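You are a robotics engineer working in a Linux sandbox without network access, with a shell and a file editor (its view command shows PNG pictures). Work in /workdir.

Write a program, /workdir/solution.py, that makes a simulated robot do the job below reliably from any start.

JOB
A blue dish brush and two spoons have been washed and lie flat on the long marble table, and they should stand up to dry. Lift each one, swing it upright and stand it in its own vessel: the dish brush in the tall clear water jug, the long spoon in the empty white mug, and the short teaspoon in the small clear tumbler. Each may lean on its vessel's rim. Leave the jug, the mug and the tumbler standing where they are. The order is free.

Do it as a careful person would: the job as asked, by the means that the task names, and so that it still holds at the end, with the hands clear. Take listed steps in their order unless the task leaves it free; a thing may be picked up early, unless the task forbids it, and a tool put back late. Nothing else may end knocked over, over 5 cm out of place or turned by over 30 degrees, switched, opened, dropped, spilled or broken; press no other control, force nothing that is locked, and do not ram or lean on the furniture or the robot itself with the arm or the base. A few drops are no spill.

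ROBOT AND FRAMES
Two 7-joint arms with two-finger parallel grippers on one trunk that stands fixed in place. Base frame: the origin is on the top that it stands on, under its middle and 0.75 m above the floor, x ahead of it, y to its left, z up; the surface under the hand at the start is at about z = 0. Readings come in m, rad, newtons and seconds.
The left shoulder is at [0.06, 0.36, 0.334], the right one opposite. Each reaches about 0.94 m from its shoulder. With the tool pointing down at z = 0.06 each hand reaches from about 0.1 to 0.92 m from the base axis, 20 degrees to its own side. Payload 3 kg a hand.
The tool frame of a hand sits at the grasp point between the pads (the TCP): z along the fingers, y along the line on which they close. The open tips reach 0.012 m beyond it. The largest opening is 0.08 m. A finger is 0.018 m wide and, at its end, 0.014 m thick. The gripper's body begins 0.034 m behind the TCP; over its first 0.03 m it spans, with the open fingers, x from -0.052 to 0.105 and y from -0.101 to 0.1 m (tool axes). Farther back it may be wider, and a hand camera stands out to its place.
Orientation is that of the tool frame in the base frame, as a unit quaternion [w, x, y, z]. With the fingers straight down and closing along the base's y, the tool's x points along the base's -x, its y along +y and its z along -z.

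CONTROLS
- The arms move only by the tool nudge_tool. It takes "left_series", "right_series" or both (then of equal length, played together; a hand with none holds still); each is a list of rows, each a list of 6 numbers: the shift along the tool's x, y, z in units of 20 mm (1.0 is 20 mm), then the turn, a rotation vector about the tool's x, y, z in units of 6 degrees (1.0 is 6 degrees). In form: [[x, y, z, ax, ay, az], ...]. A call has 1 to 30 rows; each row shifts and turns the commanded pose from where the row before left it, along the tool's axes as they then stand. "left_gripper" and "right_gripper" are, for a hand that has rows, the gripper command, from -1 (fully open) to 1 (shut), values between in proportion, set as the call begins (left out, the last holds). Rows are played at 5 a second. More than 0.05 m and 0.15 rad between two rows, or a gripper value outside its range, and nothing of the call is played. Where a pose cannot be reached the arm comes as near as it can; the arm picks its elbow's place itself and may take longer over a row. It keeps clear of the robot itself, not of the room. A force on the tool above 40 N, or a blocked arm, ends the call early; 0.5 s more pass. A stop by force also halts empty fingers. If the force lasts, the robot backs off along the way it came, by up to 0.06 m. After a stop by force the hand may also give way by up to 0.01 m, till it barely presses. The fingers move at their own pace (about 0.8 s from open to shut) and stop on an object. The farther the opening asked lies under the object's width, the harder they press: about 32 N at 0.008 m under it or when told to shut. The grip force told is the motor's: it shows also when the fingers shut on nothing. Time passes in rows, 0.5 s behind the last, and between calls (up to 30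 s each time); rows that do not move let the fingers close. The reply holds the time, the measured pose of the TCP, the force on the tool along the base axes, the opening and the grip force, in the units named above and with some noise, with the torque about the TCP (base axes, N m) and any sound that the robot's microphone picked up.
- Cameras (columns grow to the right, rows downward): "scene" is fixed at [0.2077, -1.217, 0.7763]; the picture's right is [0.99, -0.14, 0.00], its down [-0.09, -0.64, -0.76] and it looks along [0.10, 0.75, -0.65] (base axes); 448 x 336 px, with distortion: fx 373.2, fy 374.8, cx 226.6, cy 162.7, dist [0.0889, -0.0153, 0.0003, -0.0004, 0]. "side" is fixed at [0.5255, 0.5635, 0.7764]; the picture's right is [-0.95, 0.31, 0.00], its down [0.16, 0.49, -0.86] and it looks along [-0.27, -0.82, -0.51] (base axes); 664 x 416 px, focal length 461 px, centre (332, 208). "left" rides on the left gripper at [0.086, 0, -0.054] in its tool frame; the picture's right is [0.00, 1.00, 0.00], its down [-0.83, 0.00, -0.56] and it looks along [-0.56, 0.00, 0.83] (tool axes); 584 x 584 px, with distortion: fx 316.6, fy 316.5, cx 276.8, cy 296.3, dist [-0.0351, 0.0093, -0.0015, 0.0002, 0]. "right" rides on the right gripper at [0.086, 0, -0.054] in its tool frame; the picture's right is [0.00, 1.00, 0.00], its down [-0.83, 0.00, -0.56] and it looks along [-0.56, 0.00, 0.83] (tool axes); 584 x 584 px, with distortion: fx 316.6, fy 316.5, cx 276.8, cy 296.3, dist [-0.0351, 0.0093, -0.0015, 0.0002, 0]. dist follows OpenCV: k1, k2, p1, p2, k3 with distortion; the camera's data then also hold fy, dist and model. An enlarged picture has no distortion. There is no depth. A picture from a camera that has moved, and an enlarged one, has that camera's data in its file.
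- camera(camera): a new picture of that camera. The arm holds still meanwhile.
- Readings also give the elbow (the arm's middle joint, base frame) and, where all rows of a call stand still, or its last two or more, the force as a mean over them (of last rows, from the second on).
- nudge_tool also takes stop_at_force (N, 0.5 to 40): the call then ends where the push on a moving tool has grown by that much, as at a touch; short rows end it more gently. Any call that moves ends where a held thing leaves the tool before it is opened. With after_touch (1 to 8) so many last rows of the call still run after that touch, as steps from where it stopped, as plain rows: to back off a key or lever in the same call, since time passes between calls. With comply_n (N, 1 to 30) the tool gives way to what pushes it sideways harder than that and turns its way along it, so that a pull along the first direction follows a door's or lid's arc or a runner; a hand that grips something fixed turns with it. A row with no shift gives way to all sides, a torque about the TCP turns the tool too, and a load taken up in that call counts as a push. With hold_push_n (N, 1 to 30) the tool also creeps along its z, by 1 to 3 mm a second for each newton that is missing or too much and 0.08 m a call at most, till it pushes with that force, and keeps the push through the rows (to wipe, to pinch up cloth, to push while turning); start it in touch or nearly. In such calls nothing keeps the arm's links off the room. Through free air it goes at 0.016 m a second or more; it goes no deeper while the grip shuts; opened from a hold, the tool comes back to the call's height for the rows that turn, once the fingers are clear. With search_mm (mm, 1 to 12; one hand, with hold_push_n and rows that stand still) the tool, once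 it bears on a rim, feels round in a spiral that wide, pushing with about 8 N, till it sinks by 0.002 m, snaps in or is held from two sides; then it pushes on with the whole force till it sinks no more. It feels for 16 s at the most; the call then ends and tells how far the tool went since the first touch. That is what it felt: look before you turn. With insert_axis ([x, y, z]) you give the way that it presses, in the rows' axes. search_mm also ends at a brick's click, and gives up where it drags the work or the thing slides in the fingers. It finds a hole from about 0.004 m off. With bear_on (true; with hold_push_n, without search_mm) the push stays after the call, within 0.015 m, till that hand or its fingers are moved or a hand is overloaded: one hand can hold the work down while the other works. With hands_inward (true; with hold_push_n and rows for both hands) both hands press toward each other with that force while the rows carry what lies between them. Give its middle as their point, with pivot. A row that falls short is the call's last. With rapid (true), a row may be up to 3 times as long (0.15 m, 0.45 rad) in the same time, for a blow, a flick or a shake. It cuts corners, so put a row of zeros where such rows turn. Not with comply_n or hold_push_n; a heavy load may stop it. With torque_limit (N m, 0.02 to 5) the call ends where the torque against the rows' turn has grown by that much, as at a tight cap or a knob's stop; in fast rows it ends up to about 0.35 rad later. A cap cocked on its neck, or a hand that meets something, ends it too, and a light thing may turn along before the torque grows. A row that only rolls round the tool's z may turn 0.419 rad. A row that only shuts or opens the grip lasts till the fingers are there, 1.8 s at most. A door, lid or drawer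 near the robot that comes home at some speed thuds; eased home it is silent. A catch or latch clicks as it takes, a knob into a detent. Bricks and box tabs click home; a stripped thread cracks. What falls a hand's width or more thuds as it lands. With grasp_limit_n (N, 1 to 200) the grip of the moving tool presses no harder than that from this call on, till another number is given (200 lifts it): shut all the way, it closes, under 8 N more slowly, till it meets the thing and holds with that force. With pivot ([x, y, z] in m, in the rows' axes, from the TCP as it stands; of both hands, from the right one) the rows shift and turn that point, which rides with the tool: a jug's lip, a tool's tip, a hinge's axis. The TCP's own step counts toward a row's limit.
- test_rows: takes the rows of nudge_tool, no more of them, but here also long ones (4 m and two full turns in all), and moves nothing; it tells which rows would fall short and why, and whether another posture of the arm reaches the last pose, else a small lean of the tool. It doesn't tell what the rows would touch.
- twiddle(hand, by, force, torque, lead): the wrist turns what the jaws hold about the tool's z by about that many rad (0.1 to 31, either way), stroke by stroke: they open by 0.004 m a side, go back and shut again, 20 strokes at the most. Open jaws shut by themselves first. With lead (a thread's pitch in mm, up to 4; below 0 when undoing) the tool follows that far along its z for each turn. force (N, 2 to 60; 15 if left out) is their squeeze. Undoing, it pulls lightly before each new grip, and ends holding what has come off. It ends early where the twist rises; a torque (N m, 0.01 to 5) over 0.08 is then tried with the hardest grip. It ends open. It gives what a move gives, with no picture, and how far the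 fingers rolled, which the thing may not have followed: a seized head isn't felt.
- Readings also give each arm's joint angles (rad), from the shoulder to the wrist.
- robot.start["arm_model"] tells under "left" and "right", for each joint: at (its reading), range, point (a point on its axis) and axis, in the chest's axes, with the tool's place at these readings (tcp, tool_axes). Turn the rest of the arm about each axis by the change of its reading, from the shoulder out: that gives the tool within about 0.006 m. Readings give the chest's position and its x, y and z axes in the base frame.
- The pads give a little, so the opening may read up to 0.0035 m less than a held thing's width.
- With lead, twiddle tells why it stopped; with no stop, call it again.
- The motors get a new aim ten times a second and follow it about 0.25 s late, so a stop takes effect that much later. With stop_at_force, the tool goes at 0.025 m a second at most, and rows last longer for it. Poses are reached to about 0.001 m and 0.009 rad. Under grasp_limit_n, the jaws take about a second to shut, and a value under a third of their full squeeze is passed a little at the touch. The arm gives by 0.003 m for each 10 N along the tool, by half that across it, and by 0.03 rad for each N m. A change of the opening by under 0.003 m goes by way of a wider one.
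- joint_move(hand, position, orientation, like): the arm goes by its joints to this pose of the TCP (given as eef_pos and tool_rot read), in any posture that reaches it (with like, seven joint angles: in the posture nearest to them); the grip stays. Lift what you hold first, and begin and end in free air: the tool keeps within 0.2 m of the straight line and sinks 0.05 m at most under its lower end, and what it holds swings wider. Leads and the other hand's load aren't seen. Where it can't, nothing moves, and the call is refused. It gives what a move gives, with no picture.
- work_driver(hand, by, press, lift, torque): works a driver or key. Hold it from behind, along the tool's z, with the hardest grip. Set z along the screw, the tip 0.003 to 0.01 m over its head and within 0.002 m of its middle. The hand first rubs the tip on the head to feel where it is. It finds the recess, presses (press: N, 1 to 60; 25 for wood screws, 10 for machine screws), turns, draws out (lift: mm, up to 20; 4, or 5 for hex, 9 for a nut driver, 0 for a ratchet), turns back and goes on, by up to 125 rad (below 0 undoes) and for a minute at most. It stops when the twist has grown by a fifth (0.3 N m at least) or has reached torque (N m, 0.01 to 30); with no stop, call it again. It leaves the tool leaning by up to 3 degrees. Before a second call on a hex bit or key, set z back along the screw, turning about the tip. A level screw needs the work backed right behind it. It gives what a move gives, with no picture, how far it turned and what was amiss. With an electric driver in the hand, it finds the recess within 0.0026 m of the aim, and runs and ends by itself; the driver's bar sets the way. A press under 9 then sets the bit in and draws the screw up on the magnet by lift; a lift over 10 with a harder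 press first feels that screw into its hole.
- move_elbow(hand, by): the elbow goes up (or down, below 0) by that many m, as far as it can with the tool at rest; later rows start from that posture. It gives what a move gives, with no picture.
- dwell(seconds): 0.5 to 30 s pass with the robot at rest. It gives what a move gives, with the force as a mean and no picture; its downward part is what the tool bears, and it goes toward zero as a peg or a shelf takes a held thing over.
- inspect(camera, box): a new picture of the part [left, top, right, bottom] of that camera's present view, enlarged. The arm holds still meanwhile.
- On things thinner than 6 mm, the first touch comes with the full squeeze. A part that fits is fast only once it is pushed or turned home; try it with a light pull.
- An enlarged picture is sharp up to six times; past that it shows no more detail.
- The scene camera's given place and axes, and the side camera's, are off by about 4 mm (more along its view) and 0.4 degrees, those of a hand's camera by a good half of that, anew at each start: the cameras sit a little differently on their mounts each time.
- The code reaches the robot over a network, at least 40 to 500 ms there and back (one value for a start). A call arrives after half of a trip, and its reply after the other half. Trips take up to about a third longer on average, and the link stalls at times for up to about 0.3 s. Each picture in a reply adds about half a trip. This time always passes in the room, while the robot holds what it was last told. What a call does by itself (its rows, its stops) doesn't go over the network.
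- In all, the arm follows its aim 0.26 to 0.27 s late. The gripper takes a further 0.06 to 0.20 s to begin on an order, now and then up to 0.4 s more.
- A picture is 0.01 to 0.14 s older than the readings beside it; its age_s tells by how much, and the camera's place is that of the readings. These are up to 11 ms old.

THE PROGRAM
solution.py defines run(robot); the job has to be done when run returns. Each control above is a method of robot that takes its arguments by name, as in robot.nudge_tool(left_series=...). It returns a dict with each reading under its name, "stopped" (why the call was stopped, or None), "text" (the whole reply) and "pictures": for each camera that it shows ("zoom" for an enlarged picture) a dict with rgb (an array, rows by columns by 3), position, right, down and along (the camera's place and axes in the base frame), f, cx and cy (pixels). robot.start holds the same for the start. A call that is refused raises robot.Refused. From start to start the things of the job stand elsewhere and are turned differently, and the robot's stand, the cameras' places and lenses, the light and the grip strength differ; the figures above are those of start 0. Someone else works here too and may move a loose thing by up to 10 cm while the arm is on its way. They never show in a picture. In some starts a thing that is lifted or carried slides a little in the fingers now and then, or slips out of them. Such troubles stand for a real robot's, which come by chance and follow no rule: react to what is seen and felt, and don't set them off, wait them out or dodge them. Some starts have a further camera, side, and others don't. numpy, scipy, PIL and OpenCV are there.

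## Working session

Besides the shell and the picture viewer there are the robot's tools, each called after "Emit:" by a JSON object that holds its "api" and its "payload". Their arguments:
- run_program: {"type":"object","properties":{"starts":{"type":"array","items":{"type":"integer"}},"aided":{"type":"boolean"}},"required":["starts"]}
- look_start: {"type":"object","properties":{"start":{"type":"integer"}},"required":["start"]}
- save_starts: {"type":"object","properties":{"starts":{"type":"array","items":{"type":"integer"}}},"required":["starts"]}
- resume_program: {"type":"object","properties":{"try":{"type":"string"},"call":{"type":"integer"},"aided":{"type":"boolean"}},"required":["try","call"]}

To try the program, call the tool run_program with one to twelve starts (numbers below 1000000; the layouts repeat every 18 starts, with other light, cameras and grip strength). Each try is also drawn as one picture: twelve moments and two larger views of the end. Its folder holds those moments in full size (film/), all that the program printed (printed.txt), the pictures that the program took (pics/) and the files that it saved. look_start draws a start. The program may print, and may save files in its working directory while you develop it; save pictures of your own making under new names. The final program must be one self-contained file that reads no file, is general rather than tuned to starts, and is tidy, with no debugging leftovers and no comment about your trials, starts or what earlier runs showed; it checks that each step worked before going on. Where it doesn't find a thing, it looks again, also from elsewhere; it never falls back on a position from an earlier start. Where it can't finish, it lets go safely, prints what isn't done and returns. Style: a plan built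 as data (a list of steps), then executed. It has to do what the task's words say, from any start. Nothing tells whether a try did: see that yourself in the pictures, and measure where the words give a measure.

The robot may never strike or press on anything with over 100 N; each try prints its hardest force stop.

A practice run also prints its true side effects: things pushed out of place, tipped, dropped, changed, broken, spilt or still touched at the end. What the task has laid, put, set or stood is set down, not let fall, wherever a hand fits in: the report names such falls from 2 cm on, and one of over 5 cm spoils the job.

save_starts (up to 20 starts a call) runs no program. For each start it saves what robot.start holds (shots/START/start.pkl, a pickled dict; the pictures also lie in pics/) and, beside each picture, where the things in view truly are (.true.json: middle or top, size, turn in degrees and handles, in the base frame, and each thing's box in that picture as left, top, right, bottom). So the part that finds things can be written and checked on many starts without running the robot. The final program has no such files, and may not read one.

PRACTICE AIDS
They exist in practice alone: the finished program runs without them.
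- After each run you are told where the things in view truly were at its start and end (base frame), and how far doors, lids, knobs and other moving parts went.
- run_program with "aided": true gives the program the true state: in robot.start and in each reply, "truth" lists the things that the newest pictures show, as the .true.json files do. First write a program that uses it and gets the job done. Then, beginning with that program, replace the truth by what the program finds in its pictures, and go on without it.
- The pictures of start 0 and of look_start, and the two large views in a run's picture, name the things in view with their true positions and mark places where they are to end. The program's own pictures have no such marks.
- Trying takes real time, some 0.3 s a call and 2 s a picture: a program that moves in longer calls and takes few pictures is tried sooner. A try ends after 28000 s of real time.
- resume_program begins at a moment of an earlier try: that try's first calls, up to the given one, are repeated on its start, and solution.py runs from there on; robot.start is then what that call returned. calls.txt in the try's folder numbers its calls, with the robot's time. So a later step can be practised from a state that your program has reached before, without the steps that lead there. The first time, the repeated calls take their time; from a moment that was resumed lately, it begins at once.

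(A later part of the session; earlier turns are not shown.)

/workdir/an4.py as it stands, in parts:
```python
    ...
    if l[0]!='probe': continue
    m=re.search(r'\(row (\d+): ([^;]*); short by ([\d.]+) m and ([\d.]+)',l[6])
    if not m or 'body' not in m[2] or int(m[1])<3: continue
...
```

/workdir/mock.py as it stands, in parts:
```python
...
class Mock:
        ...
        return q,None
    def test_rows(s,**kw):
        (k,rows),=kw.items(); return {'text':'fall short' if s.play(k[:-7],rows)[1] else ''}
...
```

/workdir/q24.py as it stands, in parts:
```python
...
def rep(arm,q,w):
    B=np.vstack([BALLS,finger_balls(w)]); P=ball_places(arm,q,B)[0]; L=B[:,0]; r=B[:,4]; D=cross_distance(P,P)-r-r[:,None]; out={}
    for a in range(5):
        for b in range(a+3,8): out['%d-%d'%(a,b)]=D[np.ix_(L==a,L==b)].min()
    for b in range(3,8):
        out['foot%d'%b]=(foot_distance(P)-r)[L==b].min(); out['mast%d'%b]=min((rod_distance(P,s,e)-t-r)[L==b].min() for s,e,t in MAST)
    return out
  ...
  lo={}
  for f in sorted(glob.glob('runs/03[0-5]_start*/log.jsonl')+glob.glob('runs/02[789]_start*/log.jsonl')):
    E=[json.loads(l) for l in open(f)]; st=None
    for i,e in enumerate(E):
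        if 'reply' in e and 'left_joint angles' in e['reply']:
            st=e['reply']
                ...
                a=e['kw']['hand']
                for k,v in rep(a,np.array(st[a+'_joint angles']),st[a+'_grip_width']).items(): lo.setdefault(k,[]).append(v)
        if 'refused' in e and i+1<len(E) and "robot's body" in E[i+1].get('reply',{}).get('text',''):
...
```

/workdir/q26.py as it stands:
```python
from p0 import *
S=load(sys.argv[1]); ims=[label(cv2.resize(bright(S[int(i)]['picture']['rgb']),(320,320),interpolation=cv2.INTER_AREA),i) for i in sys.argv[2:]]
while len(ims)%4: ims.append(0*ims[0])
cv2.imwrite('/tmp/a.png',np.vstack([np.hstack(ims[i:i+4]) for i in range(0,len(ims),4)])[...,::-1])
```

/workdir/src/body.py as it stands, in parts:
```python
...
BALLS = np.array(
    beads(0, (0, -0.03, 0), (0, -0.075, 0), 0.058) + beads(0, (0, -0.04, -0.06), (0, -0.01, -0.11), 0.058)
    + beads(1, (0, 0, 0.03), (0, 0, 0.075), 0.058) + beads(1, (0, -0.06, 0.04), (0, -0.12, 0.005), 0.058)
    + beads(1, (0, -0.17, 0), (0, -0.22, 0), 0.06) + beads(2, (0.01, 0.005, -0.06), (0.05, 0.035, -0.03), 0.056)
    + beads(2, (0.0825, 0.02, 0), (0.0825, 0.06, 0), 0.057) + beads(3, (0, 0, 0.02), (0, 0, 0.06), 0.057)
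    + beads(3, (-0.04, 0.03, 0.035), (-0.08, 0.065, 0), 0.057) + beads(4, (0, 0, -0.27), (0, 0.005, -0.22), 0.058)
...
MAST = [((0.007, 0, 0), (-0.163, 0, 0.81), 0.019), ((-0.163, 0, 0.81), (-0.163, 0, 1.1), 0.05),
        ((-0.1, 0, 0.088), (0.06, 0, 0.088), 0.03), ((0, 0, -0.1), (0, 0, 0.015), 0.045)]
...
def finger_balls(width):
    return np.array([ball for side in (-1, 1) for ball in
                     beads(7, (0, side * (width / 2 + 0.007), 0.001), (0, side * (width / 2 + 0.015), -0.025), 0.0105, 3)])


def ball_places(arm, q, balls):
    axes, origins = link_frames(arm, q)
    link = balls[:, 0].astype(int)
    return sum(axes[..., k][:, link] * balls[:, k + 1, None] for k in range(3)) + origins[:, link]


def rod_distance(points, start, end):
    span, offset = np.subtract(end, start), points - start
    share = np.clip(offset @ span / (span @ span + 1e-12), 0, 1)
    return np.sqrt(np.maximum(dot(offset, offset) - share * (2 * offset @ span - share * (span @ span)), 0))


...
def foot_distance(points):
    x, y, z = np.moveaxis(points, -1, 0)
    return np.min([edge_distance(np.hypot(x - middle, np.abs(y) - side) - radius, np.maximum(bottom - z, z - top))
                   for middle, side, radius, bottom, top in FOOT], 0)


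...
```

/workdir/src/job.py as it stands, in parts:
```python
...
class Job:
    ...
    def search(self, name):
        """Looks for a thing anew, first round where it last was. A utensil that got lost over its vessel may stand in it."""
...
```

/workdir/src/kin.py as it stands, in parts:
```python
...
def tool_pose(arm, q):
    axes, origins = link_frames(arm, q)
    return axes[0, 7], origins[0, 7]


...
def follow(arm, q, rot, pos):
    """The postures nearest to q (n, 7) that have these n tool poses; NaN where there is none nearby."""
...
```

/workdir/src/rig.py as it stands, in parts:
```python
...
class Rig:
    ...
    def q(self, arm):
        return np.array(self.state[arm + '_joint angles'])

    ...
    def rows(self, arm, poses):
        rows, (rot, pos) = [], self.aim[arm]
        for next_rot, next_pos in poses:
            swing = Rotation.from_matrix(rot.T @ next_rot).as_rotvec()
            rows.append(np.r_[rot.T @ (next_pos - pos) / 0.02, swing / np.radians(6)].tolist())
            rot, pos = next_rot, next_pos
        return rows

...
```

```bash
cd /workdir && python3 rl.py 036_start226 498 512 teaspoon -q | cut -c1-200; sed -n 150,206p src/body.py; grep TEST runs/036_start226/notes.txt | head -3
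```

```text
498 camera r 
       teaspoon [0.002, -0.186, 0.007] yaw -27.0 tilt 13 {'foot_top_z': [-0.003, 0.018]}
499 nudge_ r rows 3 g 1.0 f None t 812.0 p [-0.027 -0.171  0.015] w 0.0064 ff 31.6 F [0.3, -0.1, 0.5] q [2.27, 0.34, -0.06, 2.77, -0.42, 0.81, -0.04]
       teaspoon [0.002, -0.186, 0.007] yaw -30.0 tilt 11 {'foot_top_z': [-0.003, 0.017]}
500 nudge_ r rows 12 g None f None t 815.1 p [-0.026 -0.17   0.134] w 0.0064 ff 31.8 F [-0.2, -0.1, 0.3] q [2.24, -0.13, 0.0, 2.85, -0.32, 1.18, -0.18]
       teaspoon [0.002, -0.185, 0.126] yaw -30.0 tilt 11 {'foot_top_z': [0.116, 0.136]}
501 camera r 
       teaspoon [0.002, -0.185, 0.126] yaw -30.0 tilt 11 {'foot_top_z': [0.116, 0.136]}
502 joint_ r t 819.6 p [-0.084 -0.137  0.236] w 0.0064 ff 32.3 F [-0.4, 0.7, -1.3] q [2.28, -0.57, 0.12, 2.87, -0.35, 1.2, -0.14]
       teaspoon [-0.057, -0.143, 0.218] yaw -19.0 tilt 20 {'foot_top_z': [0.187, 0.25]}
503 joint_ r t 821.0 p [-0.092 -0.133  0.316] w 0.0062 ff 32.0 F [0.1, -0.1, -0.7] q [2.29, -0.87, 0.13, 2.87, -0.34, 1.24, -0.18]
       teaspoon [-0.069, -0.135, 0.293] yaw -14.0 tilt 33 {'foot_top_z': [0.249, 0.338]}
504 joint_ r t 822.1 p [-0.057 -0.129  0.335] w 0.0 ff 25.6 F [0.5, -0.3, -0.1] q [2.27, -0.94, -0.04, 2.83, -0.3, 1.35, -0.34] heard=thud
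       teaspoon [-0.192, -0.021, 0.012] yaw -41.0 tilt 42 {'foot_top_z': [-0.015, 0.039]}
505 nudge_ r rows 3 g 0.4 f None t 823.8 p [-0.057 -0.129  0.335] w 0.0242 ff 0.0 F [-0.2, 0.3, 0.3] q [2.27, -0.93, -0.04, 2.83, -0.3, 1.35, -0.34] heard=thud, thud
       teaspoon [-0.323, -0.178, -0.743] yaw -166.0 tilt 18 {'foot_top_z': [-0.754, -0.731]}
506 joint_ r t 825.1 p [-0.07  -0.145  0.294] w 0.0242 ff 0.1 F [0.2, 0.4, -0.8] q [2.33, -0.83, -0.02, 2.87, -0.29, 1.33, -0.32]
       teaspoon [-0.323, -0.178, -0.743] yaw -166.0 tilt 18 {'foot_top_z': [-0.754, -0.731]}
507 joint_ r t 826.4 p [-0.086 -0.134  0.245] w 0.0242 ff 0.0 F [0.2, 0.0, -0.3] q [2.43, -0.59, 0.01, 2.88, -0.49, 1.23, -0.28]
       teaspoon [-0.323, -0.178, -0.743] yaw -166.0 tilt 18 {'foot_top_z': [-0.754, -0.731]}
508 joint_ r t 827.7 p [-0.124 -0.114  0.178] w 0.0242 ff 0.0 F [-0.2, -0.4, -0.5] q [2.53, -0.26, 0.0, 2.84, -0.81, 1.05, -0.18]
       teaspoon [-0.323, -0.178, -0.743] yaw -166.0 tilt 18 {'foot_top_z': [-0.754, -0.731]}
509 camera r 
       teaspoon [-0.323, -0.178, -0.743] yaw -166.0 tilt 18 {'foot_top_z': [-0.754, -0.731]}
510 joint_ r t 830.0 p [-0.18  -0.145  0.139] w 0.0242 ff 0.0 F [0.0, -0.2, -0.4] q [2.57, -0.01, 0.09, 2.68, -0.62, 1.06, 0.09]
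       teaspoon [-0.323, -0.178, -0.743] yaw -166.0 tilt 18 {'foot_top_z': [-0.754, -0.731]}
511 joint_ r t 831.2 p [-0.235 -0.203  0.089] w 0.0242 ff 0.1 F [0.4, -0.4, 0.1] q [2.45, 0.23, 0.34, 2.51, -0.45, 1.08, 0.37]
       teaspoon [-0.323, -0.178, -0.743] yaw -166.0 tilt 18 {'foot_top_z': [-0.754, -0.731]}
512 camera r 
       teaspoon [-0.323, -0.178, -0.743] yaw -166.0 tilt 18 {'foot_top_z': [-0.754, -0.731]}
            return np.c_[self.gaps(places, margin), self.care(places, ceiling) + leeway]

        lack = np.minimum(gaps(at_ends) - 0.004, 0)

        def free(q):
            places = ball_places(self.arm, q, self.balls)
            closeness = np.clip(1.25 - np.linalg.norm(places[:, None] - at_ends, axis=-1).max(-1, keepdims=True) / (0.1 + 3 * np.abs(lack)), 0, 1)
            return (gaps(places) >= (lack * closeness).min(1)).all(1)

        def clear(a, b):
            line = np.linspace(a, b, int(np.abs(a - b).max() / 0.035) + 2)
            return free(line[1::6]).all() and free(line).all()

        if clear(start, goal):
            return [start, goal]
        nodes, known = ends, {(0, 1): False}
        for spread in np.linspace(0.3, 1.2, 14):
            share = np.clip(rng.uniform(-0.25, 1.25, (400, 1)), 0, 1)
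            new = start + share * (goal - start)
            if len(nodes) > 200:
                parts = connected_components(csr_matrix(length), directed=False)[1]
                crowding = (apart < 1.0).sum(1) * np.bincount(parts)[parts] ** 0.5
                new = nodes[rng.choice(len(nodes), 400, p=(1 / crowding) / (1 / crowding).sum())]
            new = np.clip(new + spread * rng.uniform(0.3, 1, (400, 1)) * rng.normal(size=(400, 7)), LOW + 0.16, HIGH - 0.16)
            nodes = np.vstack([nodes, new[free(new)][:120]])
            apart = cross_distance(nodes * SWAY, nodes * SWAY)
            length = np.where(apart <= np.sort(apart, axis=1)[:, :15].max(1, keepdims=True), 0.01 + apart + apart ** 2, 0)
            for _ in range(120):
                for (i, j), good in known.items():
                    length[i, j] = length[j, i] = good * apart[i, j]
                before = dijkstra(csr_matrix(length), directed=False, indices=1, return_predecessors=True)[1]
                if before[0] < 0:
                    break
                chain = [0]
                while chain[-1] != 1:
                    chain.append(before[chain[-1]])
                for edge in zip(chain, chain[1:]):
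                    if edge not in known:
                        known[edge] = known[edge[::-1]] = clear(*nodes[list(edge)])
                if all(known[edge] for edge in zip(chain, chain[1:])):
                    return shortened(list(nodes[chain]), clear, rng)
        return None


def shortened(path, clear, rng):
    """A joint-space path with its corners cut where that is clear."""
    for _ in range(40):
        (i, u), (j, v) = ((int(t), t % 1) for t in np.sort(rng.uniform(0, len(path) - 1, 2)))
        a, b = path[i] + u * (path[i + 1] - path[i]), path[j] + v * (path[j + 1] - path[j])
        if i < j and clear(a, b):
            path = path[:i + 1] + [a, b] + path[j + 1:]
    index = 0
    while index + 2 < len(path):
        if clear(path[index], path[index + 2]):
            del path[index + 1]
        else:
            index += 1
[434/69 651s 1078M] TEST left hand would fall short: row 8 (row 8: the arm would meet the robot's body; short by 0.011 m and 0.0 rad; another posture of the arm reaches the last pose)
[579/90 840s 1078M] TEST left hand would fall short: row 8 (row 8: the arm would meet the robot's body; short by 0.011 m and 0.0 rad; another posture of the arm reaches the last pose)
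[586/90 850s 1078M] TEST left hand would fall short: row 8 (row 8: the arm would meet the robot's body; short by 0.011 m and 0.0 rad; another posture of the arm reaches the last pose)
```

```bash
cd /workdir && cat > q29.py <<'E'
from q24 import *
import re
for f in sorted(glob.glob('runs/03[0-9]_start*/log.jsonl')+glob.glob('runs/02[789]_start*/log.jsonl')):
    E=[json.loads(l) for l in open(f)]; st=None
    for i,e in enumerate(E):
        if e['call']=='test_rows' and "robot's body" in e['reply']['text'] and 'refused' not in E[i-1]:
            (k,rows),=e['kw'].items(); a=k[:-7]; q=np.array(st[a+'_joint angles']); R,p=tool_pose(a,q); n=int(re.search(r'\(row (\d+)',e['reply']['text'])[1]); best={}
            for j,r in enumerate(rows[:n]):
                for _ in range(4):
                    p=p+R@np.array(r[:3])*0.005; R=R@Rotation.from_rotvec(np.array(r[3:])*np.radians(1.5)).as_matrix(); q=follow(a,q[None],R[None],p[None])[0]
                    if j==n-1:
                        for k,v in rep(a,q,st[a+'_grip_width']).items(): best[k]=min(v,best.get(k,9))
            B=np.vstack([BALLS,finger_balls(st[a+'_grip_width'])]); P=ball_places(a,q,B)[0]; w=min(best,key=best.get); d=(foot_distance(P) if 'foot' in w else np.min([rod_distance(P,s,e_)-t for s,e_,t in MAST],0))-B[:,4]+(B[:,0]<3)
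            print(f[5:17],e['n'],re.search(r'short by (\S+)',e['reply']['text'])[1],[(k,round(float(v),3)) for k,v in sorted(best.items(),key=lambda x:x[1])[:2]],P[d.argmin()],B[d.argmin()])
        elif 'reply' in e and 'left_joint angles' in e['reply']: st=e['reply']
E
OMP_NUM_THREADS=1 python3 q29.py; python3 q26.py 036_226 87 88 99 101
```

```text
028_start30/ 180 0.014 [('foot7', 0.011), ('4-7', 0.053)] [-0.096 -0.287  0.033] [ 7.     0.    -0.047  0.001  0.011]
028_start30/ 188 0.013 [('foot7', 0.01), ('4-7', 0.035)] [-0.095 -0.288  0.033] [ 7.     0.    -0.047  0.001  0.011]
028_start30/ 206 0.018 [('foot7', 0.01), ('4-7', 0.036)] [-0.096 -0.29   0.033] [ 7.     0.    -0.047  0.001  0.011]
028_start30/ 210 0.009 [('foot7', 0.011), ('4-7', 0.038)] [-0.095 -0.291  0.031] [ 7.     0.    -0.047  0.001  0.011]
028_start30/ 215 0.021 [('foot7', 0.011), ('4-7', 0.029)] [-0.104 -0.309  0.025] [ 7.     0.    -0.047  0.001  0.011]
028_start30/ 236 0.022 [('foot7', 0.011), ('4-7', 0.038)] [-0.105 -0.31   0.026] [ 7.     0.    -0.047  0.001  0.011]
028_start30/ 242 0.005 [('foot7', 0.012), ('4-7', 0.029)] [-0.096 -0.29   0.032] [ 7.     0.    -0.047  0.001  0.011]
028_start30/ 252 0.035 [('foot7', 0.007), ('4-7', 0.027)] [-0.098 -0.306  0.027] [7.    0.    0.047 0.001 0.011]
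028_start35/ 51 0.006 [('1-4', 0.009), ('4-7', 0.026)] [ 0.244 -0.494  0.167] [ 7.     0.     0.082 -0.052  0.022]
031_start125 90 0.007 [('1-4', 0.007), ('4-7', 0.026)] [ 0.246 -0.49   0.173] [ 7.     0.     0.082 -0.052  0.022]
033_start200 214 0.005 [('mast7', 0.007), ('foot7', 0.027)] [0.004 0.066 0.093] [ 7.     0.     0.075 -0.08   0.028]
033_start200 405 0.003 [('foot7', 0.015), ('4-7', 0.057)] [-0.092  0.436  0.046] [ 7.     0.    -0.047  0.001  0.011]
033_start200 417 0.014 [('foot7', 0.013), ('4-7', 0.051)] [-0.098  0.42   0.024] [7.    0.    0.047 0.001 0.011]
033_start200 425 0.005 [('foot7', 0.015), ('4-7', 0.029)] [-0.095  0.433  0.046] [ 7.     0.    -0.047  0.001  0.011]
033_start200 442 0.005 [('foot7', 0.015), ('4-7', 0.038)] [-0.093  0.435  0.047] [ 7.     0.    -0.047  0.001  0.011]
033_start218 186 0.01 [('mast7', 0.007), ('4-7', 0.026)] [-0.028  0.066  0.1  ] [ 7.     0.     0.068 -0.1    0.03 ]
033_start218 544 0.022 [('foot7', 0.011), ('mast3', 0.033)] [-0.129  0.338  0.031] [ 7.     0.    -0.082 -0.052  0.022]
033_start218 565 0.019 [('foot7', 0.01), ('mast3', 0.037)] [-0.129  0.337  0.032] [ 7.     0.    -0.082 -0.052  0.022]
033_start218 581 0.027 [('foot7', 0.011), ('4-7', 0.046)] [-0.102  0.415  0.027] [7.    0.    0.047 0.001 0.011]
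033_start218 592 0.015 [('foot7', 0.012), ('mast3', 0.043)] [-0.12   0.38   0.047] [ 7.     0.    -0.047  0.001  0.011]
035_start164 41 0.021 [('foot7', 0.013), ('4-7', 0.045)] [-0.099  0.422  0.027] [ 7.     0.    -0.047  0.001  0.011]
035_start207 64 0.019 [('foot7', 0.01), ('foot6', 0.036)] [-0.085  0.462  0.112] [ 7.     0.     0.068 -0.1    0.03 ]
035_start218 61 0.021 [('foot7', 0.013), ('4-7', 0.055)] [-0.1    0.42   0.027] [ 7.     0.    -0.047  0.001  0.011]
035_start218 68 0.021 [('foot7', 0.014), ('4-7', 0.038)] [-0.102  0.42   0.027] [ 7.     0.    -0.047  0.001  0.011]
036_start226 434 0.011 [('mast7', 0.002), ('mast6', 0.021)] [-0.039  0.062  0.086] [ 7.     0.     0.068 -0.1    0.03 ]
036_start226 579 0.011 [('mast7', 0.002), ('mast6', 0.019)] [-0.038  0.062  0.086] [ 7.     0.     0.068 -0.1    0.03 ]
036_start226 586 0.011 [('mast7', 0.002), ('mast6', 0.019)] [-0.038  0.062  0.086] [ 7.     0.     0.068 -0.1    0.03 ]
036_start226 684 0.011 [('mast7', 0.002), ('mast5', 0.016)] [-0.038  0.062  0.087] [ 7.     0.     0.068 -0.1    0.03 ]
036_start226 690 0.011 [('mast7', 0.002), ('mast6', 0.021)] [-0.038  0.062  0.086] [ 7.     0.     0.068 -0.1    0.03 ]
036_start226 734 0.011 [('mast7', 0.002), ('mast6', 0.019)] [-0.039  0.062  0.086] [ 7.     0.     0.068 -0.1    0.03 ]
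036_start226 743 0.011 [('mast7', 0.002), ('mast6', 0.02)] [-0.038  0.062  0.086] [ 7.     0.     0.068 -0.1    0.03 ]
036_start243 304 0.007 [('foot7', 0.012), ('4-7', 0.033)] [-0.085  0.464  0.112] [ 7.     0.     0.068 -0.1    0.03 ]
036_start254 220 0.009 [('mast7', 0.008), ('mast5', 0.03)] [-0.035  0.068  0.086] [ 7.     0.     0.068 -0.1    0.03 ]
036_start254 238 0.009 [('mast7', 0.007), ('mast5', 0.029)] [-0.035  0.067  0.086] [ 7.     0.     0.068 -0.1    0.03 ]
```

View /tmp/a.png

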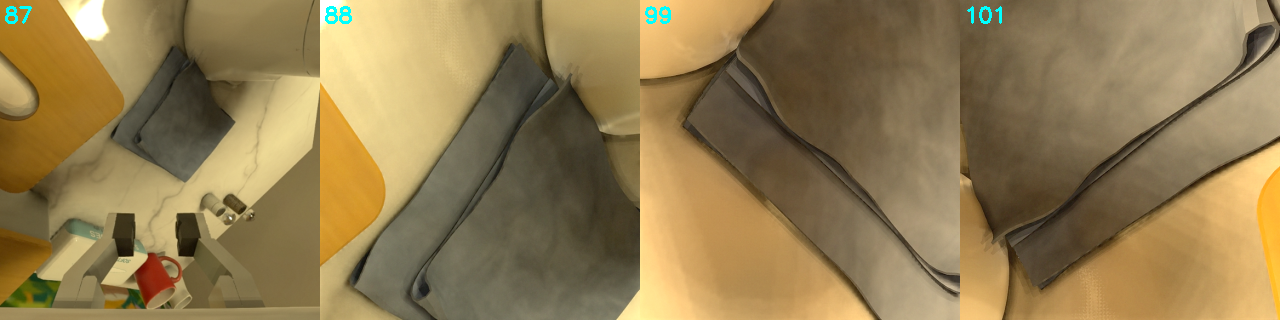

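```bash
cd /workdir; wc -l src/*.py
```

```text
   207 src/body.py
    29 src/cam.py
    44 src/dev.py
    27 src/exp1.py
    19 src/exp10.py
    13 src/exp11.py
    41 src/exp12.py
    39 src/exp13.py
    27 src/exp14.py
    26 src/exp15.py
    13 src/exp16.py
    16 src/exp2.py
    16 src/exp3.py
    80 src/exp4.py
    18 src/exp5.py
    26 src/exp6.py
    25 src/exp7.py
    46 src/exp8.py
    17 src/exp9.py
    40 src/expb.py
    30 src/expc.py
    51 src/expp.py
    17 src/expu.py
   166 src/eyes.py
    23 src/eyes_truth.py
     6 src/head.py
   650 src/job.py
   103 src/kin.py
    48 src/main.py
   250 src/plan.py
   141 src/rig.py
    27 src/room.py
    59 src/shapes.py
   175 src/sight.py
    89 src/things.py
  2604 total
```

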